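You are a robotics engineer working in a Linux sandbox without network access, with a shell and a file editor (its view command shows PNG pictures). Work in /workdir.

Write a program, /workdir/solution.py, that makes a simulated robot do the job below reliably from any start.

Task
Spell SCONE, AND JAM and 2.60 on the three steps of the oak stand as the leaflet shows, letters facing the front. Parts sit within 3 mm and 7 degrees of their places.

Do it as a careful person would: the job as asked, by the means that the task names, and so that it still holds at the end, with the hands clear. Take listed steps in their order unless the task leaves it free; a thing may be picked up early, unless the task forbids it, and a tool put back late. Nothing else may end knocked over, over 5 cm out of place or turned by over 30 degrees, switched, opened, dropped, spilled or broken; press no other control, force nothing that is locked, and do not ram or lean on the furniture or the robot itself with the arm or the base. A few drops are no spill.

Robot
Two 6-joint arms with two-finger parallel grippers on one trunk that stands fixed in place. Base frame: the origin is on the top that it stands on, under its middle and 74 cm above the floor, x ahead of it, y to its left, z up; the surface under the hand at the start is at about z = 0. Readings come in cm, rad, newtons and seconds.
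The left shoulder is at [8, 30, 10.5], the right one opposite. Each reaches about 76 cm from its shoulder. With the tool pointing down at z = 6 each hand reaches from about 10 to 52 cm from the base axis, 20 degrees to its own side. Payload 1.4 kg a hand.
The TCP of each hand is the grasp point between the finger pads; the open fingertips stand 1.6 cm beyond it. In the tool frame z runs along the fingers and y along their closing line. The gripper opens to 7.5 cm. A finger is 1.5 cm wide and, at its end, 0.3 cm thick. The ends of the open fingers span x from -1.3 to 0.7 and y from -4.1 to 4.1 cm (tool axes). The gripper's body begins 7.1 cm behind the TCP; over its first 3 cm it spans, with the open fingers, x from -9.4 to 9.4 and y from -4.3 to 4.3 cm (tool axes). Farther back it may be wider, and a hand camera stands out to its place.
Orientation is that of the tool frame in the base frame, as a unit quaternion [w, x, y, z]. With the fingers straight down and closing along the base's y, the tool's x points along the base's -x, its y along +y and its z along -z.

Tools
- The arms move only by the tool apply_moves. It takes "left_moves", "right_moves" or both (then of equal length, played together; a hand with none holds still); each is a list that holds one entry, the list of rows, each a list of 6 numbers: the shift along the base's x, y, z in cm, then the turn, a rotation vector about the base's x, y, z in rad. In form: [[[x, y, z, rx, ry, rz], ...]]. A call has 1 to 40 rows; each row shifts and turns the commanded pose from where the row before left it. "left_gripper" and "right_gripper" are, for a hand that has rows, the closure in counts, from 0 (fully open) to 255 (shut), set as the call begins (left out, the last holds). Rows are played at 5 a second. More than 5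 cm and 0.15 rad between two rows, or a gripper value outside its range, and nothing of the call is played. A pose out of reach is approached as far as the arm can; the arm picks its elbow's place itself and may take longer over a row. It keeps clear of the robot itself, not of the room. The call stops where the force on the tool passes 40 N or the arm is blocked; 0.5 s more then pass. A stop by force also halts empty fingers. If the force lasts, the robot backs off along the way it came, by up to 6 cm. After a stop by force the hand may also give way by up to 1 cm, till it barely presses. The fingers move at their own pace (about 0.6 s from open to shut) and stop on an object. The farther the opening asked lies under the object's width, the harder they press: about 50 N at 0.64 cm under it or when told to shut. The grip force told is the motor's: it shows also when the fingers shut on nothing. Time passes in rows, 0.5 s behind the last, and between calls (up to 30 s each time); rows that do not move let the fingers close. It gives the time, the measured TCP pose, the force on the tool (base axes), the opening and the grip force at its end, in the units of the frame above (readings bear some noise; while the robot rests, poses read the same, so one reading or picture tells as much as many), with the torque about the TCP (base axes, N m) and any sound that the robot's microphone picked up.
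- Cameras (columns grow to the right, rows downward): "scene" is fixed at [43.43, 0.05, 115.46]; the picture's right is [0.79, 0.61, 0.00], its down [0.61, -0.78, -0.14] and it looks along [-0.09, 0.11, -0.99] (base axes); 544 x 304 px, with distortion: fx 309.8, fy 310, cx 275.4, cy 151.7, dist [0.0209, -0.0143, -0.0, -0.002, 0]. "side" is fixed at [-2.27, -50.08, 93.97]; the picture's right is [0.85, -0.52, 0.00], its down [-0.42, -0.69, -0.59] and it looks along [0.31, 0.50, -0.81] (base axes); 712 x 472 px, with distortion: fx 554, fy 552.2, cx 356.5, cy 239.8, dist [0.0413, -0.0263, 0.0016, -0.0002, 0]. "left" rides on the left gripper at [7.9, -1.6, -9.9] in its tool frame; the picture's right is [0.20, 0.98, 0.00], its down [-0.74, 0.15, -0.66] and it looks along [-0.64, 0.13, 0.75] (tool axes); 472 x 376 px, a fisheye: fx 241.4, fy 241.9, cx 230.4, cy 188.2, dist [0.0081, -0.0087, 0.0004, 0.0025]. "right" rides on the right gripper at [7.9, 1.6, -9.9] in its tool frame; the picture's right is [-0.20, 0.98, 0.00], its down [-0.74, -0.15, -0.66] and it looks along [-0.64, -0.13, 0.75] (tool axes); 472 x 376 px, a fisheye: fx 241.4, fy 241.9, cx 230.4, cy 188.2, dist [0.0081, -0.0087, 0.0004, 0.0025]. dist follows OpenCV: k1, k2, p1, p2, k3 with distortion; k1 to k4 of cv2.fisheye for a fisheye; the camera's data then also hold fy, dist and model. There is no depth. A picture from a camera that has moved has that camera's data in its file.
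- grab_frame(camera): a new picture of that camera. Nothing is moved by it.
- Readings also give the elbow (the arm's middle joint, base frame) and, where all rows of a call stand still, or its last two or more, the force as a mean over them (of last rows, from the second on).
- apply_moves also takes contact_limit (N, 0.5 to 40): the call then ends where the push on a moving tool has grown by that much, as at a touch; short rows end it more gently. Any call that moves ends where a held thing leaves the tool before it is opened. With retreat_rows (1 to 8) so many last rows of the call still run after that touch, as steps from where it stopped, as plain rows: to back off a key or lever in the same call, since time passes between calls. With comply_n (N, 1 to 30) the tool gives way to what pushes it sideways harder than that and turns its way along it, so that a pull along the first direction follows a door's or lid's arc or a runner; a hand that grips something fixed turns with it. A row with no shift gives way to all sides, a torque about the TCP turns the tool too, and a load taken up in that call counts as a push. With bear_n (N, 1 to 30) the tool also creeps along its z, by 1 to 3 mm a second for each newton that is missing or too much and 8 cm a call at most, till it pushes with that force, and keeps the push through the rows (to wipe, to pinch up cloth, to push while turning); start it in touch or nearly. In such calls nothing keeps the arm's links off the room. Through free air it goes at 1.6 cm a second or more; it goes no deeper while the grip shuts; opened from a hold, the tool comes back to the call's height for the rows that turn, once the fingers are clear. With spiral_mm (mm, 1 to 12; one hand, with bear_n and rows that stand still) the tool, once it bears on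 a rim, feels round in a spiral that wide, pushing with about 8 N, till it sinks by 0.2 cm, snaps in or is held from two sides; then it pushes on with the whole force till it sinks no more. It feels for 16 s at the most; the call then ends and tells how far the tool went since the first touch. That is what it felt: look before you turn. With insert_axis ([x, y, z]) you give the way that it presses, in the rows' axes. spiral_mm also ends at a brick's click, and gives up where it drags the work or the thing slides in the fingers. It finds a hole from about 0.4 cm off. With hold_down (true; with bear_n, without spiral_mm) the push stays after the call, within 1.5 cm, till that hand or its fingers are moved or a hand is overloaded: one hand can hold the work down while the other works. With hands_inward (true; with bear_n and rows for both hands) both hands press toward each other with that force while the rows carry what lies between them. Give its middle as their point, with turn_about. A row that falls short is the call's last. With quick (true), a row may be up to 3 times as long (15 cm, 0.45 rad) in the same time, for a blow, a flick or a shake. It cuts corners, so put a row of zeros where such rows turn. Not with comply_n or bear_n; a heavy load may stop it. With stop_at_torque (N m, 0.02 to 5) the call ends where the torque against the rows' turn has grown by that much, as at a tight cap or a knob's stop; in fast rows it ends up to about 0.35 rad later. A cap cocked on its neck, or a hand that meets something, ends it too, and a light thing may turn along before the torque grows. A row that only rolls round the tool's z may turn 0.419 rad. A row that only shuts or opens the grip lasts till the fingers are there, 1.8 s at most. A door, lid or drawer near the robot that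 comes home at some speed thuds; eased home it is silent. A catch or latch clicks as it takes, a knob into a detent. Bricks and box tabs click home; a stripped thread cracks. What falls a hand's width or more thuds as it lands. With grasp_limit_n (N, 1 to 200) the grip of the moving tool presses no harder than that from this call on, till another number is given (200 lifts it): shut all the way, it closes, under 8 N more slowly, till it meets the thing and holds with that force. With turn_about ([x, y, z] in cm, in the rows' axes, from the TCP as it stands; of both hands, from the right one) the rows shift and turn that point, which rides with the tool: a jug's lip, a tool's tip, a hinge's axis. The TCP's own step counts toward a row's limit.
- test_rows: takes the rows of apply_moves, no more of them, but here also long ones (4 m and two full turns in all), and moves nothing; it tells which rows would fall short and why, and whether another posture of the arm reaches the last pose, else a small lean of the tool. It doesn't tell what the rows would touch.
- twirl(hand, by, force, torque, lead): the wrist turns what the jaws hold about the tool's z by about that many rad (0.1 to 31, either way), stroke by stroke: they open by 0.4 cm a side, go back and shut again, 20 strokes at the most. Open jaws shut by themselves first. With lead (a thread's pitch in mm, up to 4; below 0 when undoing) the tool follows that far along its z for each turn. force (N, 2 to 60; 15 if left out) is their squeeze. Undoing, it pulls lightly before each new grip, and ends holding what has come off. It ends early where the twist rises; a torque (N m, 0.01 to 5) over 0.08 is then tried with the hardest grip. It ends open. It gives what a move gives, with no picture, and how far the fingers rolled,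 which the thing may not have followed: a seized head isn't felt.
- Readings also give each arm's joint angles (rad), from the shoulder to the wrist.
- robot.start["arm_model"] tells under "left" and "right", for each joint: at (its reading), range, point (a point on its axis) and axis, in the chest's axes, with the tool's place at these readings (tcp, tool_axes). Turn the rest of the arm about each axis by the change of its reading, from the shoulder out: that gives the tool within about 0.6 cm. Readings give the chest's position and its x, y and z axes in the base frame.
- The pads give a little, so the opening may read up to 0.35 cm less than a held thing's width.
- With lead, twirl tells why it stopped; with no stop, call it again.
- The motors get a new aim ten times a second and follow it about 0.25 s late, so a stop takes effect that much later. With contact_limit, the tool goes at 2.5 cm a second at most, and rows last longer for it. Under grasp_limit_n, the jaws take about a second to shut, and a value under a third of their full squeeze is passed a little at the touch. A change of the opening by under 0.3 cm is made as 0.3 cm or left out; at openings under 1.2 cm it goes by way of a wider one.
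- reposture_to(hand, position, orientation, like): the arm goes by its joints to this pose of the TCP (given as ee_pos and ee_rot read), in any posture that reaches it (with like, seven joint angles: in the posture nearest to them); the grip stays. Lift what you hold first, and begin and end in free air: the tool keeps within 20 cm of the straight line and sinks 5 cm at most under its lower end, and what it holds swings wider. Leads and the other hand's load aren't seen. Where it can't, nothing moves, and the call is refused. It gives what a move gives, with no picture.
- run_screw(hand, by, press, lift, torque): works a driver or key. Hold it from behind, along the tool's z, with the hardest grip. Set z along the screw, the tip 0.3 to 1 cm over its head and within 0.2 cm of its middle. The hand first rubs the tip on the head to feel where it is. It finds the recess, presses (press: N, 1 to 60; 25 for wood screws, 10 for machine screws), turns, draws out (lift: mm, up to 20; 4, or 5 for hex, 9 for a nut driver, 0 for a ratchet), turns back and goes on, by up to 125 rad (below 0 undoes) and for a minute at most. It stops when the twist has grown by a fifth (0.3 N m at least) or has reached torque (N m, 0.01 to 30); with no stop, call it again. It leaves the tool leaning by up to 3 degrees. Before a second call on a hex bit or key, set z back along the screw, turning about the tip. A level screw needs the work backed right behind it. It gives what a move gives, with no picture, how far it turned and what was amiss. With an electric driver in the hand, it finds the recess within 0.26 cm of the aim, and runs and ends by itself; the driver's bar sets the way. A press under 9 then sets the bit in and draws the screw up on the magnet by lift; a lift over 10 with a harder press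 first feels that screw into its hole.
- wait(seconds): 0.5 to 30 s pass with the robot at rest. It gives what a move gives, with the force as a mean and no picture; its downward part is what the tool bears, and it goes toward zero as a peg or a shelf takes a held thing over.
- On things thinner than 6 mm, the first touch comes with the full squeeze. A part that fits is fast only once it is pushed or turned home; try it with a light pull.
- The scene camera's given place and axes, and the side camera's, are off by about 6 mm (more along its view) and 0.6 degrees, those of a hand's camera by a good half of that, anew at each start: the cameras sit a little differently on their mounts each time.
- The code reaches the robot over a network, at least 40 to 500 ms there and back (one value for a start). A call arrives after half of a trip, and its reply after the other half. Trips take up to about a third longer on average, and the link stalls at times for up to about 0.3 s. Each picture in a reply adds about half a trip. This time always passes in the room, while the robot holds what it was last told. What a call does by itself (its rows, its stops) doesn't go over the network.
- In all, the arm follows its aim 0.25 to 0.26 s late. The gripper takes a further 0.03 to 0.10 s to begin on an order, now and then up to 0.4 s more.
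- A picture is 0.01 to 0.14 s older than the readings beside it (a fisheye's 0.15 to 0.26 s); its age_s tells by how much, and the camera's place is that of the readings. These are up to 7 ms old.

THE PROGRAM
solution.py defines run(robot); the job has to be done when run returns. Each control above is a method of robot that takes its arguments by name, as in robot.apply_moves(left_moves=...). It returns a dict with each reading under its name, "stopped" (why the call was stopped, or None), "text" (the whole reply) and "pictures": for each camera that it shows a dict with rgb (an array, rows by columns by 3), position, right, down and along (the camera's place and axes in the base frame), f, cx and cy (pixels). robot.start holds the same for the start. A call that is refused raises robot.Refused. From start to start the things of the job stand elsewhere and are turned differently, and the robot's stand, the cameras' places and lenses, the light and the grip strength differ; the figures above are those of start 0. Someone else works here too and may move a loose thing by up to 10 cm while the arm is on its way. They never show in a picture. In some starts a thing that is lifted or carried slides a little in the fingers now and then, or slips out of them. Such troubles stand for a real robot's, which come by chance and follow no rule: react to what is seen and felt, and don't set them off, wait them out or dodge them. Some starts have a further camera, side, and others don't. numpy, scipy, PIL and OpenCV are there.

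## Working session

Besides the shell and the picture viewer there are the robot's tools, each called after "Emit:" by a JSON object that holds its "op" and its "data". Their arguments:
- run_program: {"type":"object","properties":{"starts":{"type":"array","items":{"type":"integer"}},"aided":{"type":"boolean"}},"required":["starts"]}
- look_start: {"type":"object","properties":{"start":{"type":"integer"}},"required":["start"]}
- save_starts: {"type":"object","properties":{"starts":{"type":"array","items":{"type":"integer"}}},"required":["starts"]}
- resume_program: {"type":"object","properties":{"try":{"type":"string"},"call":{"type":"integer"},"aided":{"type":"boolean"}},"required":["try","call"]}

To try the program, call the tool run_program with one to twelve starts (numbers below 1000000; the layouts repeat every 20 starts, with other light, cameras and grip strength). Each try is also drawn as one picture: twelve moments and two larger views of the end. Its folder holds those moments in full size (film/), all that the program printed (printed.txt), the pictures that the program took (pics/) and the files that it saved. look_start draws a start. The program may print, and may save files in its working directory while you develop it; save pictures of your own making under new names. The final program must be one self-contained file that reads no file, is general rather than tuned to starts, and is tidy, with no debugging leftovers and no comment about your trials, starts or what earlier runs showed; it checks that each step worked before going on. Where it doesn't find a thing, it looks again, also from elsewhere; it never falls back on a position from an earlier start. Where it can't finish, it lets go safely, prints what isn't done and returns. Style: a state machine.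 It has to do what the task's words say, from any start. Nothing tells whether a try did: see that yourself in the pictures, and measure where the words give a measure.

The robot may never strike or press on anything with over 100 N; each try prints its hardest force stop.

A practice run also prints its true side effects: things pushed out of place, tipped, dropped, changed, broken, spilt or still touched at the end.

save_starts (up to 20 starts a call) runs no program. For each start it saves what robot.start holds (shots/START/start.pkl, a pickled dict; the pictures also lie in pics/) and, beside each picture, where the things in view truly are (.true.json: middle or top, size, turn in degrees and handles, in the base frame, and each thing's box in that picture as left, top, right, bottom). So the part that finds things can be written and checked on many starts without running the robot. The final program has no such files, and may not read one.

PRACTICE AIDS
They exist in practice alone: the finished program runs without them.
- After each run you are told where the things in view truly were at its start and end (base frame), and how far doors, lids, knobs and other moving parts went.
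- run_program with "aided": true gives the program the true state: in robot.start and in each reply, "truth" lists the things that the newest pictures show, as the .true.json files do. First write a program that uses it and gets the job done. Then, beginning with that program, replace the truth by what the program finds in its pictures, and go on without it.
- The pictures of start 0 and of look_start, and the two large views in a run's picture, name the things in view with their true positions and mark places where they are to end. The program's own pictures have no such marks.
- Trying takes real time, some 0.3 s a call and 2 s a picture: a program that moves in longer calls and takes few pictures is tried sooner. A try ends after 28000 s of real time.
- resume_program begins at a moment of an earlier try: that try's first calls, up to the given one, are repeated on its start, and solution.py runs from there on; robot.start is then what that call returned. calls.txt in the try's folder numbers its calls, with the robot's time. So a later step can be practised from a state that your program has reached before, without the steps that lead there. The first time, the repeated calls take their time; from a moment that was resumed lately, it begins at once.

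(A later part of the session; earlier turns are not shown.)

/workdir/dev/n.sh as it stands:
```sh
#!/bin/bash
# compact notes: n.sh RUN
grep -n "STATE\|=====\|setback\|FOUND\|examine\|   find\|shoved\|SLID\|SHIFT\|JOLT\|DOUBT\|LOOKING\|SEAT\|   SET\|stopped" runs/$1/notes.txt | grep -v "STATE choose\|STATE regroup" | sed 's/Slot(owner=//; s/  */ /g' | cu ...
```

```bash
cd /workdir; cat src/e_plan.py
```

```text
# ------------------------------------------------------------------------------------- planning

# A grip is the tool's pose in the frame of the tile that it holds.

def slot_grips():
    """The grips by the faces of a standing tile's head, and what speaks against each."""
    grips, costs = [], []
    for flip, tilt, depth in itertools.product((0, np.pi), range(-20, 46, 5), (1.0, 1.7)):
        grips.append(shift(z=TILE_HEIGHT - depth) @ turn("z", flip) @ turn("y", -tilt * DEGREE)
                     @ DOWN @ shift(*-PAD))
        costs.append((tilt - 5) ** 2 / 900 + 0.4 * (depth < 1.5))
    return np.array(grips), np.array(costs)


def loose_grips():
    """Grips from all round by a tile's faces, long edges or ends, and what speaks against each."""
    families = [(np.eye(4), itertools.product((-0.6, 0.6), [0], (-1.6, 0, 1.6))),
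                (turn("z", np.pi / 2), [(0, 0, z) for z in (-1.8, 0, 1.8)]),
                (turn("x", np.pi / 2), [(x, 0, 0) for x in (-0.9, 0, 0.9)])]
    tips = np.array([(FINGER_FRONT, 0, FINGER[0, 0]), (FINGER[0, 1], 0, FINGER[0, 0])]) - PAD
    grips, costs = [], []
    for closing, anchors in families:
        for anchor, flip, angle in itertools.product(anchors, (0, np.pi), range(0, 360, 10)):
            pads = closing @ turn("y", angle * DEGREE) @ turn("z", flip)
            through = np.copysign(1, pads[1, 2]) * (abs(pads[1, 1]) < 0.5)
            spare = TILE_THICKNESS / 2 - 0.15 - (through * apply(pads, tips)[:, 1]).max()
            grips.append(TILE_MIDDLE @ shift(*anchor) @ shift(y=through * spare) @ pads @ shift(*-PAD))
            costs.append(0.3 * np.linalg.norm(anchor))
    return np.array(grips), np.array(costs)


def upright(pose):
    return pose[2, 2] > 0.9


def width_in(grips):
    return np.abs(grips[..., :3, 1]) @ TILE_SIZE


def by_faces(grips):
    return width_in(grips) < 2 * TILE_THICKNESS


SLOT_GRIPS = slot_grips()
ALL_GRIPS = tuple(map(np.concatenate, zip(SLOT_GRIPS, loose_grips())))
TAKING_GAP, LEAVING_GAP = 2.3, 1.35
LOOSE_PLAY = 1.0                            # how much wider than a loose tile the fingers open
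HOVER, FREE = 0.4, 0.8                      # heights of a tile's foot over a slot's mouth
PATH_MARGIN = 1.8
CLEAR_VIEW = np.array([-0.3, 0.0, 1.0])     # the way a hand's camera looks past the fingertips

# A slot leaves a tile some play, the more the less deep it is in: leaning keeps the fingers off
# the stand's back board.
TAKING_LEANS = np.array([0, 2.5, -2.5]) * DEGREE
LEAVING_LEANS = np.array([0, 2.5, -2.5, 5, -5]) * DEGREE


# Loose tiles are put down at these places on the bare table, in front of the board or beside it.
OPEN_PLACES = [(-47.5, -6), (-15, -20), (15, -20), (47.5, -6)]
WOBBLES = shift(*PAD) @ turn("y", np.radians([-2.5, 2.5])) @ shift(*-PAD)


def let_go_height(lean):
    return -0.8 if abs(lean) > 3 * DEGREE else -1.05


def lifted(tools, height):
    """The tool (or tools) moved as nearly upward as the plane between its fingers allows."""
    tools = np.array(tools)
    tools[..., :3, 3] += height * unit(UP - tools[..., 2:3, 1] * tools[..., :3, 1])
    return tools


def off_tile(tile, grip):
    """The tool's pose with its open fingers just above the tile that it is to take or has left."""
    tool = tile @ grip
    heights = (apply(tile, TILE_POINTS) - apply(tool, PAD)) @ (lifted(tool, 1) - tool)[:3, 3]
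    return lifted(tool, heights.max() + 0.9)


def tipped(side, tool, pivot, angle):
    """The tool tipped about a point, its fingers away from the arm's foot: this spares the wrist."""
    axis = unit(np.cross(apply(tool, -WRIST_TO_TCP) - arm_foot(side), (0, 0, 1)))
    return shift(*pivot) @ twist([*angle * axis, 0, 0, 0]) @ shift(*-pivot) @ tool


def cramp(room):
    """What it costs to work with a joint so near its stop."""
    return np.where(room < 0.04, np.inf, (np.maximum(0.16 - room, 0) / 0.1) ** 2)


class Space:
    """The room that one arm has. Postures are joint angles as its motors read them."""

    def __init__(self, world, side, gap=0.0, held=None, without=None, other_arm=None):
        self.world, self.side, self.error, self.gap = world, side, world.joint_error(side), gap
        load = np.zeros((0, 3)) if held is None else apply(held, TILE_POINTS)
        self.skin = np.vstack([hand_points(side, 0.0), load])
        self.opening = np.vstack([hand_points(side, 1.0), load]) - self.skin
        self.solids = world.obstacles(without)
        if other_arm is not None:
            self.solids.append(Boxes(arm_boxes(-side, other_arm)))

    def posture(self, tool):
        return backward(self.side, tool) - self.error

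    def tool(self, posture):
        return forward(self.side, posture + self.error)[0]

    def clearance(self, postures, gaps=None, horizon=4.0):
        """For each posture, the least distance of arm, hand and load from anything else."""
        tool, chain = forward(self.side, postures + self.error)
        shoulder, elbow, wrist, last, motor = chain
        stretches = [(0.6 * shoulder + 0.4 * elbow, elbow, 6), (elbow, wrist, 8), (wrist, last, 3),
                     (motor, motor, 1), (last, apply(tool, [(-4.4, 0, -12)])[:, 0], 3)]
        links = np.concatenate([np.linspace(*stretch, axis=1) for stretch in stretches], 1)
        radii = np.where(np.arange(links.shape[1]) < 6, 5.0, 3.4)
        gaps = self.gap if gaps is None else gaps
        skin, foot = apply(tool, self.skin + np.multiply.outer(gaps, self.opening)), arm_foot(self.side)
        return np.hstack([distance_to(self.solids, skin, horizon),
                          distance_to(self.solids, links, horizon + 5.0) - radii,
                          distance_to_rod(skin[:, ::3], foot * (1, 1, 0), foot + 3 * UP) - 7.6,
                          distance_to_rod(skin[:, ::3], shoulder, elbow) - 5.4]).min(1)

    def judge(self, tools, gaps=None, horizon=4.0):
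        """Joint room and clearance at a table of tool poses."""
        shape = tools.shape[:-2]
        postures = self.posture(tools.reshape(-1, 4, 4))
        gaps = np.broadcast_to(self.gap if gaps is None else gaps, shape).ravel()
        room, clearance = joint_room(postures), np.full(len(postures), -9.0)
        if (room > 0).any():
            clearance[room > 0] = self.clearance(postures[room > 0], gaps[room > 0], horizon)
        return room.reshape(shape), clearance.reshape(shape)

    def docking(self, stop, grips, taking):
        """What it costs to work at a slot with each grip (inf: can't be done), and the best lean."""
        leans, gap, least = (TAKING_LEANS, TAKING_GAP, 0.3) if taking else (LEAVING_LEANS, LEAVING_GAP, 0)
        tiles = np.array([[self.world.over(stop, height, lean)
                           for height in (let_go_height(lean), FREE)] for lean in leans])
        room, clearance = (v.min(2) for v in self.judge(tiles @ grips[:, None, None], gap, 1.0))
        cost = cramp(room) + 2 * np.abs(leans) + 3 * np.maximum(least + 0.7 - clearance, 0) ** 2
        cost[clearance < least] = np.inf
        return cost.min(1), leans[cost.argmin(1)]

    def costs(self, stop, grips, taking):
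        """What it costs to take or leave a tile at a stop with each grip."""
        costs, tools = np.full(len(grips), np.inf), self.world.seat(*stop) @ grips
        fit = tools[:, 2, 2] < -0.55
        if isinstance(stop.place, Slot):
            fit &= by_faces(grips) & (apply(grips, [PAD])[:, 0, 2] > 3.2)
            if fit.any():
                costs[fit] = self.docking(stop, grips[fit], taking)[0]
            return costs
        fit &= by_faces(grips) | taking | (not upright(stop.place.pose))
        fit &= joint_room(self.posture(tools)) > 0.04
        if fit.any():
            tools = tools[fit, None]
            room, clearance = self.judge(np.hstack([tools @ WOBBLES, lifted(tools, 0.7), lifted(tools, 2.5)]),
                                         width_in(grips[fit, None]) + LOOSE_PLAY, 1.0)
            cost = cramp(room.min(1)) + 1 + tools[:, 0, 2, 2] + 5 * np.mean((0.8 - clearance).clip(0) ** 2, 1)
            costs[fit] = np.where(clearance.min(1) < 0.08, np.inf, cost)
        return costs

    def standoff(self, tool, across):
        """A pose a little above this one with more room; `across` is the slot's frame."""
        options = list(itertools.product((0, -1.5, 1.5), (0, -1.8, 1.8), (2.2, 1.0), (0, 0.1, 0.2)))
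        tools = np.array([shift(*across[:3, :3] @ way) @ tipped(self.side, tool, tool[:3, 3], tilt)
                          for *way, tilt in options])
        room, clearance = self.judge(tools)
        effort = np.abs(options) @ (0.1, 0.1, 0, 2)
        merit = np.minimum(clearance, PATH_MARGIN + 0.3) + 25 * np.minimum(room, 0.08) - effort
        return tools[merit.argmax()]

    def attitudes(self, place, count):
        """Random ways in which the hand could point down at a place."""
        swing = np.arctan2(*(place - arm_foot(self.side))[1::-1])
        return (turn("z", swing) @ turn("y", RANDOM.uniform(-1.1, 0.2, count))
                @ turn("x", RANDOM.uniform(-0.8, 0.8, count))
                @ turn("z", RANDOM.uniform(-1.9, 1.9, count)) @ DOWN)

    def shove(self, tile, way, count=700):
        """The cost and the course of the shut fingers that push a loose tile a little this way."""
        middle = (tile @ TILE_MIDDLE)[:3, 3]
        starts = (middle + RANDOM.normal(0, (0.5, 0.5, 0.1), (count, 1, 3))
                  - way * RANDOM.uniform(1.2, 4.2, (count, 1, 1)))
        tools = self.attitudes(middle, count)[:, None].repeat(4, 1)
        tips = starts + [2 * UP, (0, 0, 0), 2 * way, 4 * way]
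        tools[..., :3, 3] = tips - tools[..., :3, :3] @ FINGERTIP
        room, clearance = self.judge(tools, horizon=1.0)
        above, beside = (Boxes(TILE_BOX, tile).distance(apply(tools[:, k], self.skin), 2.0).min(1)
                         for k in (0, 1))
        cost = tools[:, 0, 2, 2] - 2 * clearance.mean(1) + 3 * np.abs(beside - 0.5)
        cost += np.linalg.norm(np.cross(starts[:, 0] - middle, way), axis=1)
        cost[(room.min(1) < 0.06) | (clearance.min(1) < 0.1) | (np.minimum(above, beside) < 0.2)] = np.inf
        return cost.min(), tools[cost.argmin()]

    def viewpoint(self, arm, targets, distance, earlier, facing):
        """The merit and the pose of the tool that best shows its camera the targets.

        It looks against the direction `facing`, and from another side than the earlier eyes.
        """
        middle, count = targets.mean(0), 700
        tools = self.attitudes(middle, count)
        rays = unit(tools[:, :3, :3] @ CLEAR_VIEW)
        eyes = middle - rays * distance * RANDOM.uniform(0.9, 1.3, (count, 1))
        tools[:, :3, 3] = eyes - (tools @ arm.mount)[:, :3, 3]
        room, clearance = self.judge(tools)
        free = (room > 0.08) & (clearance > 2.5) & (tools[:, 2, 3] > middle[2] + 6.5)
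        if not free.any():
            return -np.inf, None
        tools, eyes, rays, solids = tools[free], eyes[free], rays[free], self.world.solids()
        seen = [(in_sight(targets, eye, solids) & (unit(targets - eye) @ ray > 0.8)).mean()
                for eye, ray in zip(eyes, rays)]
        novelty = np.min([np.full(len(rays), 0.7), *(
            np.linalg.norm(rays - unit(middle - eye), axis=1) for eye in earlier)], 0)
        merit = (1.5 * np.array(seen) + novelty - rays @ facing
                 - span(self.posture(tools), arm.joints) / 200)
        return merit.max(), tools[merit.argmax()]

    def path(self, start, goal):
        """Postures that lead from start to goal, as low as can be found; None if there are none."""
        ends = np.array([start, goal])
        at_ends, ceiling = self.clearance(ends) - 0.25, self.tool(ends)[:, 2, 3].max() + 2.5
        widening = 0.2      # how fast the room has to grow on leaving a tight end

        def blocked(steps):
            needed = (at_ends + widening * span(steps[:, None], ends)).min(1).clip(max=PATH_MARGIN)
            return (self.clearance(steps) < needed) | (self.tool(steps)[:, 2, 3] > ceiling)

        def grow(tree, target):
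            branch = min(tree, key=lambda nodes: span(nodes[-1], target))
            steps = filled([branch[-1], target])
            bad = blocked(steps)
            tree.append(branch + [steps[max(bad.argmax() - 2, 0)] if bad.any() else target])
            return tree[-1]

        trees, target = ([[start]], [[goal]]), start
        for attempt in range(900):
            one, other = trees[::-1] if attempt % 2 else trees
            first = grow(one, target)
            second = grow(other, first[-1])
            if second[-1] is first[-1]:
                nodes = first + second[-2::-1]
                steps = filled(nodes[::-1] if attempt % 2 else nodes)
                note("   path", attempt)  # dbg
                return straightened(steps, blocked) if attempt else steps
            if attempt > 150:
                ceiling, widening = min(ceiling + 0.1, 40.0), widening * 0.996
            target = self.stray(start, goal, ceiling)
        return None

    def stray(self, start, goal, ceiling):
        """A random posture near the way between two others."""
        share, reach = RANDOM.uniform(-0.2, 1.2, 2).clip(0, 1), RANDOM.uniform(0.2, 1)
        between = start + np.repeat(share, (5, 1)) * (goal - start)
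        tool = self.tool(between + 0.25 * reach * RANDOM.normal(size=6))
        tool[:2, 3] += 10 * reach * RANDOM.normal(size=2)
        tool[2, 3] = RANDOM.uniform(min(tool[2, 3], ceiling - 3), ceiling)
        return self.posture(tool).clip(JOINT_MIN + 0.06, JOINT_MAX - 0.06)

    def paced(self, steps):
        """One posture for each row along a path: the less room, the shorter the rows."""
        tools = self.tool(steps)
        sizes = np.array([row_size(step_between(a, b)) for a, b in itertools.pairwise(tools)])
        speeds = np.clip(0.9 * self.clearance(steps[1:]), 0.8, 3.5)
        return spaced(steps, sizes / speeds)[1:]


def spaced(steps, lengths):
    """Postures along a path, about one unit of the given lengths apart."""
    marks = np.r_[0, np.cumsum(lengths + 1e-9)]
    ticks = np.linspace(0, marks[-1], 2 + int(marks[-1]))
    return np.stack([np.interp(ticks, marks, joint) for joint in np.transpose(steps)], 1)


def filled(nodes):
    nodes = np.array(nodes)
    return spaced(nodes, span(nodes[1:], nodes[:-1]) / 1.2)


def straightened(steps, blocked):
    """Shorten a path by straightening some of the joints' courses over random stretches."""
    for _ in range(90):
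        i, j = sorted(RANDOM.integers(-2, len(steps) + 2, size=2).clip(0, len(steps) - 1))
        straight = np.linspace(steps[i], steps[j], j - i + 1)
        trial = np.where(RANDOM.random(6) < RANDOM.uniform(0.3, 1.3), straight, steps[i:j + 1])
        if span(trial, steps[i:j + 1]).max() > 0.3 and not blocked(trial).any():
            steps = filled([*steps[:i], *trial, *steps[j + 1:]])
    return steps


Transfer = namedtuple("Transfer", "cost side grip source target")
Shove = namedtuple("Shove", "cost side course source")


class Router:
    """Finds the arms, grips and stopovers by which a tile gets to its goal."""

    STOPOVER_COST = 5.0

    def __init__(self, world, goal, source, barred):
        self.world, self.goal, self.source, self.barred = world, Stop(goal, False), source, barred
        vacated = source.place if source else None
        self.spaces = [Space(world, side, without=vacated) for side in SIDES]
        free = [slot for slot in itertools.chain(RACK_SLOTS, *STEP_SLOTS)
                if (slot not in world.tiles or slot == vacated) and GOALS.get(slot) != GOALS[goal]]
        self.slots = [Stop(slot, turned) for slot in free for turned in (False, True)]
        above = apply(world.frame("board"), [(x, y, 5.0) for x, y in OPEN_PLACES])
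        self.open_places = np.array(OPEN_PLACES)[distance_to(self.spaces[0].solids, above[None])[0] > 4.2]

    def spots(self, orientations):
        """The stops at the open places for a tile in these orientations, turned every way round."""
        return [Stop(Spot(resting(turn("z", yaw) @ orientation, x, y, 0.0) @ inverse(TILE_MIDDLE)), False)
                for x, y in self.open_places for yaw in np.arange(12) * np.pi / 6
                for orientation in orientations]

    def costs(self, stops, grips, taking):
        """A table of stops by arms by grips; where a step has failed, it costs more."""
        return np.array([[space.costs(stop, grips, taking) + 4.0 * self.barred.count((space.side, stop))
                          for space in self.spaces] for stop in stops])

    def onward(self, stopovers, grips, grip_costs):
        """What it costs to get the tile from the goal itself and from each stopover to the goal."""
        stops = [self.goal, *stopovers]
        take, leave = (self.costs(stops, grips, taking) for taking in (True, False))
        take[[isinstance(stop.place, Slot) for stop in stops], :, len(SLOT_GRIPS[0]):] = np.inf
        onward = np.r_[0, np.full(len(stopovers), np.inf)]
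        for _ in range(4):
            best = (leave + onward[:, None, None]).min(0)
            onward[1:] = (take + best + grip_costs).min((1, 2))[1:] + self.STOPOVER_COST
        return onward

    def transfer(self, tile, grips, costs, allowed, leeway):
        """The best transfer of a tile at this pose to an allowed place; `costs` are by arm and grip.

        With a leeway of 0 it goes to the goal, with 1 it may stop over in a spare slot, with 2 at
        a spot as well. With 3 it goes to a spot just as it leans, and is left to fall over there.
        """
        usable = np.isfinite(costs).any(0)
        grips, costs = grips[usable], costs[:, usable]
        if not usable.any():
            return Transfer(np.inf, None, None, self.source, None)
        if leeway < 3:
            stopovers = [[], self.slots, self.slots + self.spots(RESTING)][leeway]
            targets = [self.goal, *stopovers]
            onward = self.onward(stopovers, *(ALL_GRIPS if leeway == 2 else SLOT_GRIPS))
            onward[[stop == self.source or not allowed(stop.place) for stop in targets]] = np.inf
        else:
            targets = [self.goal, *self.spots([tile])]
            onward = np.r_[np.inf, np.zeros(len(targets) - 1)]
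        total = costs + self.costs(targets, grips, False) + onward[:, None, None]
        target, arm, grip = np.unravel_index(total.argmin(), total.shape)
        return Transfer(total.min(), SIDES[arm], grips[grip], self.source, targets[target])

    def from_source(self, leeway):
        """The best transfer of the tile; after failures, chance brings other grips into play."""
        place = self.source.place
        grips, grip_costs = ALL_GRIPS if isinstance(place, Spot) else SLOT_GRIPS
        costs = (self.costs([self.source], grips, True)[0] + grip_costs
                 + 0.5 * len(self.barred) * RANDOM.random(len(grips)))
        return self.transfer(place.pose, grips, costs,
                             lambda target: place.sure or not upright(target.pose), leeway)

    def way_out(self, way):
        """How far the loose tile has to be pushed this way until a hand can take it."""
        tile = self.world.seat(*self.source)
        for distance in np.arange(1.5, 20, 1.5):
            there = shift(*distance * way) @ tile
            corners = apply(there, TILE_POINTS) + 0.3 * UP
            if distance_to(self.spaces[0].solids, corners[None]).min() < -0.1:
                return np.inf if distance < 4 else 25.0
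            stop = Stop(Spot(inverse(self.world.frame("board")) @ there), False)
            if distance > 2 and np.isfinite(self.costs([stop], ALL_GRIPS[0], True)).any():
                return distance
        return 25.0

    def best_shove(self):
        """The best push of the tile towards a place where it can be taken."""
        options = [Shove(np.inf, None, None, self.source)]
        ways = turn("z", np.arange(16) * np.pi / 8 + RANDOM.random())[:, :3, 0]
        for way in ways if isinstance(self.source.place, Spot) else ():
            distance = self.way_out(way)
            for space in self.spaces if distance < np.inf else ():
                cost, course = space.shove(self.world.seat(*self.source), way)
                options.append(Shove(cost + 0.4 * distance, space.side, course, self.source))
        return min(options, key=lambda shove: shove.cost)

    def from_hand(self, arm, allowed, leeway):
        costs = np.where(np.equal(SIDES, arm.side), 0, np.inf)[:, None]
        return self.transfer(arm.tool @ arm.held, inverse(arm.held)[None], costs, allowed, leeway)


def best_transfer(options):
    """The best of the transfers that `options` gives, with as little leeway as will do."""
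    for leeway, enough in enumerate(np.array([1, 3, np.inf, np.inf]) * Router.STOPOVER_COST):
        best = min(options(leeway), key=lambda transfer: transfer.cost)
        if best.cost < enough:
            return best
    return None
```

```bash
cd /workdir; cat src/f_arm.py; cat dev/dbg.py
```

```text
# ------------------------------------------------------------------------------------------ arm

class Setback(Exception):
    """A step that didn't work out."""


class Unreachable(Setback):
    """A pose that the hand can't get to; it hasn't moved."""


class Astray(Setback):
    """The stand or the board isn't where it was."""


class Misfit(Setback):
    """A tile that won't go into its slot."""


TILE_HEAD = shift(z=TILE_HEIGHT - 1.0)
# How far a tile may be from where it is expected: as a rule, and if something has happened to it.
IN_HAND = (spread(0.004, 0.008, 0.005, 0.05, 0.03, 0.05), spread(0.004, 0.01, 0.005, 0.2, 0.03, 0.5),
           spread(0.005, 0.1, 0.005, 0.2, 0.03, 0.5))
IN_PLACE = spread(0.01, 0.005, 0.01, 0.07, 0.07, 0.04), spread(0.05, 0.06, 0.02, 0.25, 0.25, 0.8)
REST = np.zeros((2, 6))


def on_level(pose):
    """The like for a loose tile at this pose, which may have slid along what it lies on."""
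    up, none = np.outer(pose[2, :3], pose[2, :3]), np.zeros((3, 3))
    sliding = np.block([[0.08 ** 2 * up, none], [none, 0.3 ** 2 * (np.eye(3) - up)]])
    return IN_PLACE[0], IN_PLACE[0] + sliding


def nudged(pose, fit):
    return pose @ TILE_HEAD @ twist(fit.twist) @ inverse(TILE_HEAD)


def between_pads(pose):
    """A tile's pose in tool axes once the closing fingers have squared it up and centred it."""
    middle = pose @ TILE_MIDDLE
    across = middle[:3, np.abs(middle[1, :3]).argmax()]
    squared = twist([*np.cross(across * np.sign(across[1]), (0, 1, 0)), 0, 0, 0]) @ middle
    squared[:3, 3] = middle[:3, 3] * (1, 0, 1)
    return squared @ inverse(TILE_MIDDLE)


class Arm:
    def __init__(self, robot, world, name):
        self.robot, self.world, self.name = robot, world, name
        self.side = 1 if name == "left" else -1
        self.other, self.parked = None, False
        self.held = None        # the pose of the tile in the hand, in tool axes
        self.read(robot.start)
        picture = Picture(robot.start["pictures"][name])
        self.given_mount = inverse(self.read_tool) @ picture.pose
        self.mount = self.given_mount
        self.calibrate_mount(picture)

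    def read(self, reply):
        w, x, y, z = reply[f"{self.name}_ee_rot"]
        self.read_tool = shift(*reply[f"{self.name}_ee_pos"])
        self.read_tool[:3, :3] = Rotation.from_quat((x, y, z, w)).as_matrix()
        self.gap = reply[f"{self.name}_finger_gap"]
        self.force = np.array(reply[f"{self.name}_force"], float)

    def calibrate_mount(self, picture):
        """Find how the camera sits on the hand from the fingers' outline."""
        picture.pose = self.given_mount
        fit = picture.match(finger_wire(self.gap), np.eye(4),
                            spread(0.004, 0.004, 0.004, 0.3, 0.25, 0.3), tries=20)
        note(f"{self.name} mount {fit.share:.2f}", fit.twist)  # dbg
        if fit.share > GOOD_SHARE:
            self.mount = inverse(twist(fit.twist)) @ self.given_mount

    @property
    def joints(self):
        return backward(self.side, self.read_tool)

    @property
    def tool(self):
        """Where the tool truly is."""
        return forward(self.side, self.joints + self.world.joint_error(self.side))[0]

    def space(self, gap=None, loaded=True, without=None):
        return Space(self.world, self.side, self.gap if gap is None else gap,
                     self.held if loaded else None, without, self.other.joints)

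    def play(self, rows, gap=None):
        """Play rows and come to rest; the reason why they were cut short, if any."""
        options = {}
        if gap is not None:
            options[f"{self.name}_gripper"] = int(np.interp(gap, (0, 0.83, 1.6, 3.7, FULL_GAP),
                                                            (255, 224, 200, 128, 0)))
        self.parked = False
        rows = np.vstack([np.reshape(rows, (-1, 6)), REST])
        for part in np.array_split(rows, -(-len(rows) // 40)):
            reply = self.robot.apply_moves(**{f"{self.name}_moves": [part.tolist()]}, **options)
            self.read(reply)
            note(f"  > {len(part)} rows t={reply['clock']} gap={self.gap} F={self.force} {options or ''} {reply['stopped'] or ''}", self.tool[:3, 3])  # dbg
            if reply["stopped"]:
                return reply["stopped"]
        return None

    def rows_through(self, postures):
        tools = [self.read_tool, *forward(self.side, postures)[0]]
        return np.array([step_between(a, b) for a, b in itertools.pairwise(tools)])

    def eased(self, tool):
        """The posture for a pose; at the end of its reach the hand tips a little about its load."""
        pivot = apply(tool, PAD) if self.held is None else (tool @ self.held)[:3, 3]
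        tools = np.array([tipped(self.side, tool, pivot, tilt) for tilt in np.arange(0, 0.13, 0.005)])
        postures = backward(self.side, tools) - self.world.joint_error(self.side)
        fine = joint_room(postures) > 0.012
        if not fine.any():
            raise Unreachable("a pose is out of reach")
        if fine.argmax(): note("   eased", fine.argmax() * 0.005)  # dbg
        return postures[fine.argmax()]

    def follow(self, postures, gap=None):
        """Move through the postures and see that the hand gets to the last; give the rows."""
        rows = self.rows_through(postures)
        stopped = self.play(rows, gap)
        if stopped:
            raise Setback(f"the hand was stopped: {stopped}")
        note("   arrival", round(row_size(step_between(self.read_tool, forward(self.side, postures[-1])[0])), 2))  # dbg
        if row_size(step_between(self.read_tool, forward(self.side, postures[-1])[0])) > 3.0:
            raise Setback("the hand has fallen short")
        return rows

    def glide(self, *tools, pace=0.7):
        """Go straight from one pose to the next."""
        nodes = [self.joints, *map(self.eased, tools)]
        steps = []
        for a, b in itertools.pairwise(nodes):
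            size = row_size(step_between(*forward(self.side, [a, b])[0]))
            steps += list(np.linspace(a, b, 2 + int(size / pace))[1:])
        return self.follow(steps)

    def travel(self, tool, gap=None):
        """Go to a pose by a path that keeps clear of everything."""
        space = self.space(max(self.gap, gap or 0))
        nodes = space.path(self.joints, self.eased(tool))
        if nodes is None:
            raise Unreachable("there is no free path")
        self.follow(space.paced(nodes), gap)

    def go_looking(self, tool):
        """Travel to a viewpoint; empty fingers close in, out of the camera's way."""
        self.travel(tool, TAKING_GAP if self.held is None else None)

    def in_the_way(self):
        """What rides along and hides things from the hand's camera."""
        solids = [Boxes(hand_boxes(self.gap), self.tool, 0.12)]
        if self.held is not None:
            solids.append(Boxes(TILE_BOX, self.tool @ self.held, 0.15))
        return solids

    def camera(self, state):
        error = self.world.joint_error(self.side, state)
        return forward(self.side, self.joints + error)[0] @ self.mount

    def snap(self):
        reply = self.robot.grab_frame(camera=self.name)
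        picture = Picture(reply["pictures"][self.name])
        picture.truth = reply.get("truth")  # dbg
        self.read_tool = picture.pose @ inverse(self.given_mount)
        self.world.note_motion(self.side, self.joints)
        picture.pose = self.camera(self.world.state)
        return picture

    def register(self, picture, name):
        return self.world.register(picture, self.camera, name, self.in_the_way()) >= GOOD_SHARE

    def look(self, name):
        """Take a picture and learn from it how the hand lies to the stand or the board."""
        for _ in range(2):
            picture = self.snap()
            found = self.register(picture, name)
            keep(name, picture, self)  # dbg
            if found:
                return picture
            self.play([])
        raise Astray(f"the {name} isn't where it was")

    def glance(self, names=tuple(SOLIDS)):
        """Take a picture and learn from whatever it shows of the stand and the board."""
        picture = self.snap()
        picture.placed = any([self.register(picture, name) for name in names])
        keep("glance", picture, self, other=self.other.joints)  # dbg
        return picture

    def view(self):
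        """Look for loose tiles from here; None if neither the board nor the stand is made out."""
        picture = self.glance()
        arms = Boxes(arm_boxes(-self.side, self.other.joints) + arm_boxes(self.side, self.joints)[:10])
        return View(picture, self.world, [*self.in_the_way(), arms]) if picture.placed else None

    def match_tile(self, picture, pose, doubts, place=None):
        """Fits of a tile that is expected at a pose, with ever wider doubts."""
        solids = [Boxes(TILE_BOX, pose, -0.14), *self.world.solids(place), self.in_the_way()[0]]
        wire = picture.visible(moved(FINE_TILE_WIRE, pose), solids)
        fits = [picture.match(wire, pose @ TILE_HEAD, doubts[0], 2, reach=3),
                *(picture.match(wire, pose @ TILE_HEAD, doubt, 20, reach=5) for doubt in doubts[1:])]
        note(f"   tile n={len(wire)}", *[f"{f.support:.0f}" for f in fits], *[f.twist for f in fits[1:]])  # dbg
        return fits

    def notice_slide(self, picture):
        """Tell whether the tile has slid between the fingers, and note how it sits now."""
        still, shifted, turned = self.match_tile(picture, self.tool @ self.held, IN_HAND)
        best = shifted if shifted.beats(still) else still
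        best = turned if turned.beats(still, 4) and turned.beats(shifted, 3) else best
        if best is not still:
            note("   SLID", best is turned)  # dbg
            self.held = between_pads(nudged(self.held, best))
        return best is not still

    @property
    def gripping(self):
        return self.held is not None and abs(self.gap - width_in(inverse(self.held))) < 0.35

    def grip(self, grip):
        """Shut the fingers on a tile; tell whether they have it."""
        self.play(REST[:1], gap=0)
        self.held = inverse(grip)
        if not self.gripping:
            self.play(REST[:1], gap=max(width_in(grip), self.gap) + LOOSE_PLAY)
            self.held = None
        return self.gripping

    def let_go(self, play):
        """Open the fingers by so much and draw them off the tile."""
        tile, grip, self.held = self.tool @ self.held, inverse(self.held), None
        self.play(REST, gap=width_in(grip) + play)
        return off_tile(tile, grip)

    def rise(self, height):
        """Go straight up, as far as the arm's reach lets it."""
        for share in (1, 0.6, 0.3):
            with contextlib.suppress(Setback):
                return self.glide(lifted(self.tool, share * height))

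    def park(self):
        if self.parked:
            return
        swing = self.side * 60 * DEGREE
        self.travel(planar(*arm_foot(self.side)[:2], swing, 22.0) @ shift(x=26.0)
                    @ turn("y", -20 * DEGREE) @ DOWN)
        self.parked = True


# ---- development only
import pickle, time, traceback
np.set_printoptions(precision=3, suppress=True, linewidth=220)
LOG = []; QUIET = False; NOTES = None
def note(*a):
    if QUIET: return
    print(*a, file=NOTES)
    if NOTES and str(a[0]).startswith(("SETBACK", "DOUBT")): print(*a)
def keep(tag, picture, arm=None, **more):
    d = dict(tag=tag, pic=picture.lens, pose=picture.pose.copy(), truth=getattr(picture, 'truth', None), **more)
    if arm is not None:
        w = arm.world
        d.update(state=w.state.copy(), cov=w.covariance.copy(), side=arm.side, joints=arm.joints, tool=arm.tool, mount=arm.mount, gap=arm.gap,
                 held=None if arm.held is None else arm.held.copy(), tiles={tuple(k if isinstance(k, Slot) else untwist(k.pose)): tuple(v) for k, v in w.tiles.items()})
    LOG.append(d); note(f"  [pic {len(LOG)-1} {tag}]")
def guarded(body, robot):
    global NOTES
    t = time.time(); NOTES = open('notes.txt', 'w')
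    try: body(robot)
    except Exception: traceback.print_exc(file=__import__('sys').stdout)
    finally:
        NOTES.close(); pickle.dump(LOG, open('log.pkl', 'wb')); print('real', round(time.time() - t))
```

```bash
cd /workdir; cat src/d_xloose.py; cat dev/x_pocket.py; cat dev/x_drop3.py
```

```text
# ---------------------------------------------------------------------------------- loose tiles

def tile_skin(spacing):
    """Points on a tile's six sides about its middle, and their normals times their areas."""
    points, normals = [], []
    for axis, sign in itertools.product(range(3), (-1, 1)):
        counts = np.where(np.arange(3) == axis, 1, np.ceil(TILE_SIZE / spacing))
        grid = np.array(list(itertools.product(*[(np.arange(n) + 0.5) / n - 0.5 for n in counts])))
        normal = sign * np.eye(3)[axis]
        points += list((grid + normal / 2) * TILE_SIZE)
        normals += [normal * TILE_SIZE.prod() / TILE_SIZE[axis] / len(grid)] * len(grid)
    return np.array(points), np.array(normals)


COARSE_SKIN, FINE_SKIN = tile_skin(0.8), tile_skin(0.3)
TILE_EDGES = moved(TILE_WIRE, inverse(TILE_MIDDLE))
EDGE_WEIGHT, SIDE_FLOOR = 0.25, -0.4
# How a tile can lie: on its foot, its long edges, its face and its back.
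RESTING = np.array([np.eye(4), *turn("y", np.radians([90, -90])), *turn("x", np.radians([90, -90]))])
COMPASS = turn("z", np.arange(8) * np.pi / 4)[:, :3, 0]
LEVELS = np.array([0, MAT[2], RACK_TOP, *(MAT[2] + z for _, z in STEPS)])
LOOKALIKES = np.array([np.eye(4), *(turn(axis, np.pi) for axis in "xyz")])


# How a tile stands out from the sides and the tops of table, racks, mat and stand: the weights of
# the differences in brightness, redness and blueness, and what they have to add up to.
CONTRASTS = {(0, True): (-1.5, -6.8, 12.5, 2.3), (1, False): (0.1, 0.9, 14.5, 2.3),
             (1, True): (3.3, -3.4, 11.2, 2.7), (2, True): (1.2, 17.9, 2.2, 1.9),
             (3, False): (2.6, -4.0, 2.0, 3.8), (3, True): (0.4, -17.5, -5.9, 1.9)}


def local_colour(colours, mask):
    """The colour that a surface has around each pixel, whatever small things lie on it."""
    small, mask = colours[::4, ::4], mask[::4, ::4]
    usual = overall = np.median(small[mask], 0)
    for tolerance in (0.25, 0.15, 0.1):
        weight = (mask * np.exp(-np.square((small - usual)[..., 1:] / tolerance).sum(2)))[..., None]
        sums = cv2.GaussianBlur(np.dstack([weight * (small - overall), weight]), (0, 0), 8)
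        usual = overall + sums[..., :3] / (sums[..., 3:] + 1e-3)
    return cv2.resize(usual, colours.shape[1::-1])


def edge_field(image):
    """At each pixel, a vector as long as it lies on an edge, at twice the angle of that edge."""
    dx, dy = (cv2.Sobel(np.log(image + 20), -1, *order) / 8 for order in ((1, 0), (0, 1)))
    field = np.dstack([(dy * dy - dx * dx).sum(2), -2 * (dx * dy).sum(2)])
    nearby = cv2.dilate((dx * dx + dy * dy).sum(2), np.ones((5, 5)))
    return cv2.GaussianBlur(field / (nearby[..., None] + 0.04 ** 2), (0, 0), 1.0)


class View:
    """A hand's picture, and in it what stands out like a tile but isn't any of the known things."""

    def __init__(self, picture, world, in_the_way):
        self.picture, self.world, self.in_the_way = picture, world, in_the_way
        board, stand = world.frame("board"), world.frame("stand")
        self.on_board = inverse(board) @ picture.pose
        solids = [Boxes(TABLE_BOX, board), Boxes(RACK_BOXES, board), Boxes(MAT_BOX, board),
                  Boxes(STAND_BOXES, stand), Boxes(SIGN_BOX, stand), *world.clutter(), *in_the_way]
        self.rays, shape = picture.rays(), picture.image.shape[:2]
        depths = np.array([solid.depth(picture.eye, self.rays) for solid in solids])
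        self.depth = depths.min(0).reshape(shape).astype(np.float32)
        points = picture.eye + self.depth[..., None] * self.rays.reshape(*shape, 3)
        level = np.abs(points[..., 2:] - LEVELS).min(2) < 0.05
        lit = picture.shows(np.indices(shape).T[..., ::-1].swapaxes(0, 1))
        behind = np.where(lit & (self.depth < 45) & (points[..., 0] > 9),
                          depths.argmin(0).reshape(shape), len(solids))

        colours = np.log(picture.image + 3) @ np.float32([[0, 1, 0], [1, -1, -1], [0, 0, 1]])
        likeness, judged = np.ones(shape, np.float32), np.zeros(shape, bool)
        for (solid, top), (*weights, least) in CONTRASTS.items():
            mask = (behind == solid) & (level == top)
            if mask[::4, ::4].sum() > 10:
                difference = colours - local_colour(colours, mask)
                verdict = np.where(difference[..., 0] < -0.9, 0, difference @ weights - least)
                np.minimum(likeness, verdict.clip(-1), out=likeness,
                           where=cv2.dilate(np.uint8(mask), np.ones((3, 3))) > 0)
                judged |= mask
        for operation, size in ((cv2.MORPH_OPEN, 3), (cv2.MORPH_CLOSE, 5)):
            likeness = cv2.morphologyEx(likeness * judged, operation, np.ones((size, size)))
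        self.likeness = likeness * judged
        # A tile's upright sides may be in the shade, and over bare wood they take on its colour.
        for_sides = np.maximum(self.likeness, np.where((behind < 2) & level, -0.1, SIDE_FLOOR),
                               dtype=np.float32)
        self.edges = cv2.merge([*cv2.split(edge_field(picture.image)), self.depth])
        self.layers = cv2.merge([*(cv2.GaussianBlur(layer, (0, 0), 1.5)
                                   for layer in (self.likeness, for_sides)), self.depth])

    def refresh(self):
        """Follow what later pictures have told of the board's place."""
        change = self.world.frame("board") @ self.on_board @ inverse(self.picture.pose)
        self.picture.pose = change @ self.picture.pose
        for solid in self.in_the_way:
            solid.into_frame = solid.into_frame @ inverse(change)

    def sees(self, points):
        """Which of the points are in plain sight and near enough."""
        distance, pixels = np.linalg.norm(points - self.picture.eye, axis=1), self.picture.pixels(points)
        depth = self.picture.sample(pixels[None], self.depth)[0]
        return self.picture.shows(pixels) & (distance < np.minimum(depth, 38))

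    def glyph_scores(self, pose, place):
        return glyph_scores(self.picture, pose, self.world.solids(place) + self.in_the_way)

    def reads(self, glyph, pose, place):
        """Whether a tile at this pose shows the glyph; None if its face can't be seen."""
        scores = self.glyph_scores(pose, place)
        note("   reads", glyph, None if scores is None else round(scores[GLYPHS.index(glyph)], 2))  # dbg
        return None if scores is None else bool(scores[GLYPHS.index(glyph)] > 0.8)

    def blobs(self):
        """The places of the patches that are large enough to be a tile's."""
        count, labels = cv2.connectedComponents(
            cv2.morphologyEx(np.uint8(self.likeness > 0.1), cv2.MORPH_OPEN, np.ones((5, 5))))
        places = []
        for label in range(1, count):
            inside = np.flatnonzero(labels == label)
            depth = np.percentile(self.depth.flat[inside], 30)
            if len(inside) * (depth / self.picture.focal[0]) ** 2 > 1.5:
                places.append(self.picture.eye + (depth - 0.8) * self.rays[inside].mean(0))
        return places

    def cover(self, middles, skin):
        """For tiles at these poses: how much of their area in sight speaks for them."""
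        points, normals = apply(middles, skin[0]), skin[1] @ np.swapaxes(middles[:, :3, :3], 1, 2)
        way = self.picture.eye - points
        distance, pixels = np.linalg.norm(way, axis=2), self.picture.pixels(points)
        for_tops, for_sides, depth = np.moveaxis(self.picture.sample(pixels, self.layers), -1, 0)
        likeness = for_sides + (for_tops - for_sides) * (2 * unit(normals)[..., 2]).clip(0, 1)
        area = np.maximum((way * normals).sum(2), 0) * 17 ** 2 / distance ** 3
        area *= self.picture.shows(pixels) & (distance < depth + 0.3)
        return (area * likeness).sum(1)

    def outline(self, middles):
        """For tiles at these poses: how much of their edges in sight lie on the picture's."""
        points, ways = TILE_EDGES[:, 0], TILE_EDGES[:, 1]
        eyes = apply(inverse(middles), [self.picture.eye])
        in_front = ((eyes - points) * np.sign(points) * (ways == 0) > 0).any(2)
        pixels, ahead = (self.picture.pixels(apply(middles, points + a * ways)) for a in (0, 0.02))
        x, y = np.moveaxis(unit(ahead - pixels), -1, 0)
        cosine, sine, depth = np.moveaxis(self.picture.sample(pixels, self.edges), -1, 0)
        seen = self.picture.shows(pixels) & (np.linalg.norm(eyes - points, axis=2) < depth + 0.2)
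        return ((cosine * (x * x - y * y) + sine * 2 * x * y) * (in_front & seen)).sum(1)

    def merit(self, middles, skin):
        return self.cover(middles, skin) + EDGE_WEIGHT * self.outline(middles)


def resting(orientations, x, y, level):
    """The poses of tiles' middles, so turned, whose lowest corners are at that level."""
    middles = np.array(orientations)
    middles[..., 0, 3], middles[..., 1, 3] = x, y
    middles[..., 2, 3] = level + np.abs(middles[..., 2, :3]) @ TILE_SIZE / 2
    return middles


def jolts(count, sizes):
    """Random small moves: turns about and shifts along each axis, of about these sizes."""
    moves = RANDOM.normal(size=(count, 6)) * (RANDOM.random((count, 6)) < 0.7)
    return twist(moves * sizes * (0.25, 0.25, 0.25, 0.6, 0.6, 0.6))


def evolve(poses, merits, freedom):
    """The best merit and pose that are bred from these poses by the moves that are free."""
    for size in np.geomspace(1.0, 0.04, 16):
        scores = merits(poses, COARSE_SKIN if size > 0.25 else FINE_SKIN)
        poses = poses[np.argsort(-scores)[:int(5 + 150 * size ** 2)]]
        parents = RANDOM.choice(poses, int(150 + 1500 * size))
        children = jolts(len(parents), size * freedom)
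        children[:, :3, :3] = children[:, :3, :3] @ parents[:, :3, :3]
        children[:, :3, 3] += parents[:, :3, 3]
        poses = np.vstack([poses, children])
    return scores.max(), poses[0]


def find_tile(views, place, world, count=4000):
    """The pose of the unknown tile near a place (None if there is none), and the slot it is in.

    It may lie square on a level top, lean in any way, even into a slot, or stand in a slot.
    """
    for view in views:
        view.refresh()
    solids = world.solids()
    slots = [slot for slot in itertools.chain(RACK_SLOTS, *STEP_SLOTS) if slot not in world.tiles
             and np.linalg.norm(world.seat(slot)[:3, 3] + 2 * UP - place) < 6]
    hollows = [Boxes([(-SLOT_LENGTH / 2, -0.6, 0), (SLOT_LENGTH / 2, 0.6, SLOT_DEPTH[slot.owner])],
                     world.seat(slot)) for slot in slots]

    def merits(middles, skin):
        points = apply(middles, np.vstack([COARSE_SKIN[0], TILE_POINTS - TILE_MIDDLE[:3, 3]]))
        gaps = np.max([distance_to(solids, points, 2.0),
                       *(-hollow.distance(points, 2.0) for hollow in hollows)], 0)
        halves = (points - middles[:, None, :3, 3]) @ COMPASS.T > 0
        unsupported = np.where(halves, gaps[..., None], 2.0).min(1).max(1)
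        flaws = np.maximum(unsupported - 0.1, 0) - np.minimum(gaps.min(1), 0)
        return sum(view.merit(middles, skin) - 5 * flaws for view in views)

    options = []
    levels = LEVELS[(LEVELS > place[2] - 6.5) & (LEVELS < place[2] + 2) | (LEVELS == 0)]
    for favour, freedom in ((1.04, np.array([0, 0, 1, 1, 1, 0])), (1.0, np.ones(6))):
        turns = turn("z", RANDOM.uniform(0, 2 * np.pi, count)) @ jolts(count, 1.5 * freedom)
        poses = resting(turns @ RANDOM.choice(RESTING, count),
                        *RANDOM.normal(place[:2], 1.2, (count, 2)).T, RANDOM.choice(levels, count))
        merit, middle = evolve(poses, merits, freedom)
        options.append((favour * merit, middle, None))
    for slot in slots:
        middle = world.seat(slot) @ TILE_MIDDLE
        options.append((1.14 * merits(middle[None], FINE_SKIN).item(), middle, slot))
    note("   options", np.array([o[0] for o in options]))  # dbg
    merit, middle, slot = max(options, key=lambda option: option[0])
    note("   find", np.array([sum(v.cover(middle[None], FINE_SKIN).item() for v in views), sum(v.outline(middle[None]).item() for v in views)]), slot, middle[:3, 3], middle[2, :3])  # dbg
    return (middle if merit > 3.5 * len(views) else None), slot


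def read_tile(views, spot, world, likely):
    """The glyph on a loose tile and its true pose; if none is read, None and a face-down pose."""
    poses = world.seat(spot) @ TILE_MIDDLE @ LOOKALIKES @ inverse(TILE_MIDDLE)
    readings = [(0.8, None, poses[poses[:, 2, 1].argmax()])]
    for view, pose in itertools.product(views, poses):
        view.refresh()
        scores = view.glyph_scores(pose, spot)
        if scores is not None:
            scores[GLYPHS.index(likely)] += 0.12
            readings.append((scores.max(), GLYPHS[scores.argmax()], pose))
    note("   readings", [(round(float(r[0]), 2), r[1]) for r in readings[1:]])  # dbg
    return max(readings, key=lambda reading: reading[0])[1:]


class PocketJob(Job):
    dropped = ()

    def carry(self):
        arm, world = self.arm, self.world
        if self.goal in self.dropped: return super().carry()
        self.dropped += (self.goal,)
        space, count = arm.space(), 6000
        spots = apply(world.frame("stand"), RNG.uniform((-15, 10, 2), (15, 14, 9), (count, 3)))
        tools = space.attitudes(spots.mean(0), count)
        tools[:, :3, 3] = spots - (tools @ arm.held @ TILE_MIDDLE)[:, :3, 3]
        room, clearance = space.judge(tools)
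        ok = (room > 0.08) & (clearance > 1.0) & (np.abs(apply(inverse(world.frame("board")), spots)[:, 1]) < 13)
        if not ok.any(): return super().carry()
        arm.travel(tools[ok][(spots[ok, 2] + 0.4 * np.abs(apply(inverse(world.frame("stand")), spots[ok])[:, 0] - RNG.uniform(-10, 10))).argmin()])
        arm.play(REST, gap=2.0)
        raise Setback("dropped on purpose")


def run(robot):
    global RNG
    RNG = np.random.default_rng(int(abs(robot.start["left_ee_pos"][0]) * 1000 + robot.start["pictures"]["left"]["f"] * 100))
    items = [(s, g) for s, g in GOALS.items()]
    GOALS.clear(); GOALS.update(items[k] for k in RNG.permutation(len(items))[:2])
    globals().update(MOST_ROUNDS=2, MOST_SETBACKS=14)
    print(list(GOALS.values()))
    guarded(lambda r: PocketJob(r).run(), robot)


class DropJob(Job):
    dropped = ()

    def carry(self):
        arm = self.arm
        if self.goal not in self.dropped:
            self.dropped += (self.goal,)
            self.plan_docking()
            space = arm.space(); steps = space.path(arm.joints, arm.eased(space.standoff(self.hand_at(FREE), self.world.seat(*self.transfer.target))))
            rows = arm.rows_through(space.paced(steps)); k = RNG.integers(1, len(rows) - 1)
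            if not arm.play(rows[:k]): arm.play(rows[k:k + 2], gap=1.6)
            note("LOST (test)", self.glyph, arm.tool[:3, 3])
            raise Setback("test drop")
        return super().carry()


def run(robot):
    global RNG, MOST_SETBACKS
    RNG = np.random.default_rng(int(abs(robot.start["left_ee_pos"][0]) * 1000 + robot.start["pictures"]["left"]["f"] * 100))
    slots = list(GOALS)
    for k in RNG.permutation(len(slots))[3:]: del GOALS[slots[k]]
    MOST_SETBACKS = 10
    print(list(GOALS.values()))
    guarded(lambda r: DropJob(r).run(), robot)
```

```bash
cd /workdir; dev/n.sh 024_start511 150 | head -70; sed -n 87,125p runs/024_start511/notes.txt | cut -c1-170
```

```text
3:STATE locate
15:STATE survey
19: JOLT from 0.27 [ 0.003 -0.022 0.053 0.998 0.785 0.493]
46:===== M cost 5.16 side 1 width 0.8 tilt 5 ('board', array([-35.2, -8.5, 1. ]), array([0., 0., 1.]), False) ('stand', array([ 3.8, -5.7, 1.2]), arra
50:STATE take
66:STATE carry
71:setback: dropped on purpose
77:STATE search
87: examine [43.931 8.509 2.063]
229:setback: a tile M can't be found
232:===== 6 cost 0.00 side -1 width 0.8 tilt 5 ('board', array([35.2, -8.5, 1. ]), array([0., 0., 1.]), False) ('stand', array([ 0. , -5.7, 1.2]), arr
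236:STATE take
252:STATE carry
257:setback: dropped on purpose
262:STATE search
269: examine [47.395 5.306 2.036]
285: JOLT from 0.41 [ 0.003 -0. -0. 0.004 -0.086 0.105]
290: find [ 8.078 59.108] None [47.334 3.766 2.6 ] [-1. 0. 0.]
292:FOUND 6 None [ 1.709 11.255 2.6 ] [-1. 0. 0.]
294:===== 6 cost 5.75 side -1 width 0.8 tilt 40 ('board', array([-1.008, 10.578, 2.6 ]), array([-1., 0., 0.]), False) ('board', array([35.2, -8.5, 1. 
295:STATE gather
316:STATE carry
324: SLID False
326:STATE insert
384: SEAT [-0.009 -0.089 -0.971] [ 1.2 -0.2 1.5]
385:STATE release
392: LOOKING AGAIN
400: LOOKING AGAIN
410:===== 6 cost 0.00 side -1 width 0.8 tilt 5 ('board', array([35.2, -8.5, 1. ]), array([0., 0., 1.]), True) ('stand', array([ 0. , -5.7, 1.2]), arra
411:STATE take
427:STATE carry
436:STATE insert
448: SEAT [ 0.096 0.03 -0.889] [ 0.1 -1.3 -0.4]
449:STATE release
458:STATE search
471: examine [43.793 8.344 1.916]
485: find [ 8.843 41.099] None [43.829 9.389 1.4 ] [ 0. -1. 0.]
487:FOUND None None [-3.434 7.729 1.4 ] [ 0. 1. -0.]
489:STATE shove
490:===== SHOVE 0.5028976927480607 1
495: > 31 rows t=432.1 gap=0.0 F=[0.4 0.9 2.5] {'left_gripper': 255} stopped in row 28 (left hand): the force on the tool passed its limit at 47 N (th
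496:setback: the hand was stopped: stopped in row 28 (left hand): the force on the tool passed its limit at 47 N (the readings are from after the stop
501:STATE shove
502:===== SHOVE inf None
503:setback: no hand can get at the tile M
509:STATE search
510: examine [43.829 9.389 1.4 ]
658:setback: a tile M can't be found
661:STATE inspect
669:STATE finish
   examine [43.931  8.509  2.063]
   path 0
  > 21 rows t=89.0 gap=2.35 F=[0.9 0.4 0.7] {'right_gripper': 176}  [47.336  0.416 10.393]
   arrival 0.18
   stand n=66 share=0.67 doubt=0.6 [ 0.    -0.005  0.    -0.119  0.097  0.135]
   board n=230 share=0.79 doubt=0.3 [ 0.003 -0.003 -0.001  0.053  0.14   0.334]
  [pic 8 glance]
   path 81
  > 19 rows t=95.3 gap=2.35 F=[-1.9 -0.2 -0.9] {'right_gripper': 176}  [35.21  -0.831 22.449]
   arrival 0.3
   stand n=529 share=0.86 doubt=0.6 [ 0.006  0.005 -0.001  0.105  0.062  0.089]
   board n=657 share=0.74 doubt=0.1 [ 0.001 -0.001  0.001 -0.018 -0.005  0.039]
  [pic 9 glance]
   path 1
  > 13 rows t=99.5 gap=2.35 F=[ 0.  -0.3 -0.7] {'right_gripper': 176}  [29.666 17.495 13.992]
   arrival 0.31
   stand n=360 share=0.86 doubt=0.6 [ 0.021 -0.001 -0.008  0.174  0.156  0.531]
   board n=571 share=0.65 doubt=0.1 [ 0.001  0.002  0.001 -0.046  0.058  0.032]
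  [pic 10 glance]
   path 83
  > 29 rows t=107.9 gap=2.35 F=[-1.   0.   0.2] {'right_gripper': 176}  [ 42.685 -12.535  14.407]
   arrival 0.26
   stand n=256 share=0.76 doubt=0.5 [-0.007  0.001  0.002 -0.185  0.193 -0.268]
   board n=272 share=0.72 doubt=0.1 [-0.001 -0.    -0.001  0.013 -0.004 -0.059]
  [pic 11 glance]
   path 1
  > 10 rows t=111.4 gap=2.35 F=[-2.3 -1.1  0.2] {'right_gripper': 176}  [49.551  2.136 11.4  ]
   arrival 0.54
   stand n=45 share=0.48 doubt=0.6 [-0.     0.     0.003 -0.199  0.136  0.061]
   board n=296 share=0.64 doubt=0.2 [ 0.002 -0.001 -0.004  0.182 -0.141  0.191]
  [pic 12 glance]
   path 0
  > 28 rows t=118.5 gap=2.35 F=[ 0.5  0.9 -0.3]   [ 18.902 -52.395  21.99 ]
   arrival 0.18
   path 0
  > 10 rows t=121.2 gap=2.29 F=[-0.6 -0.1  0.3] {'left_gripper': 176}  [35.957 37.296 15.943]
   arrival 0.13
   board n=560 share=0.71 doubt=0.5 [ 0.007 -0.007  0.     0.164 -0.011  0.105]
  [pic 13 glance]
```

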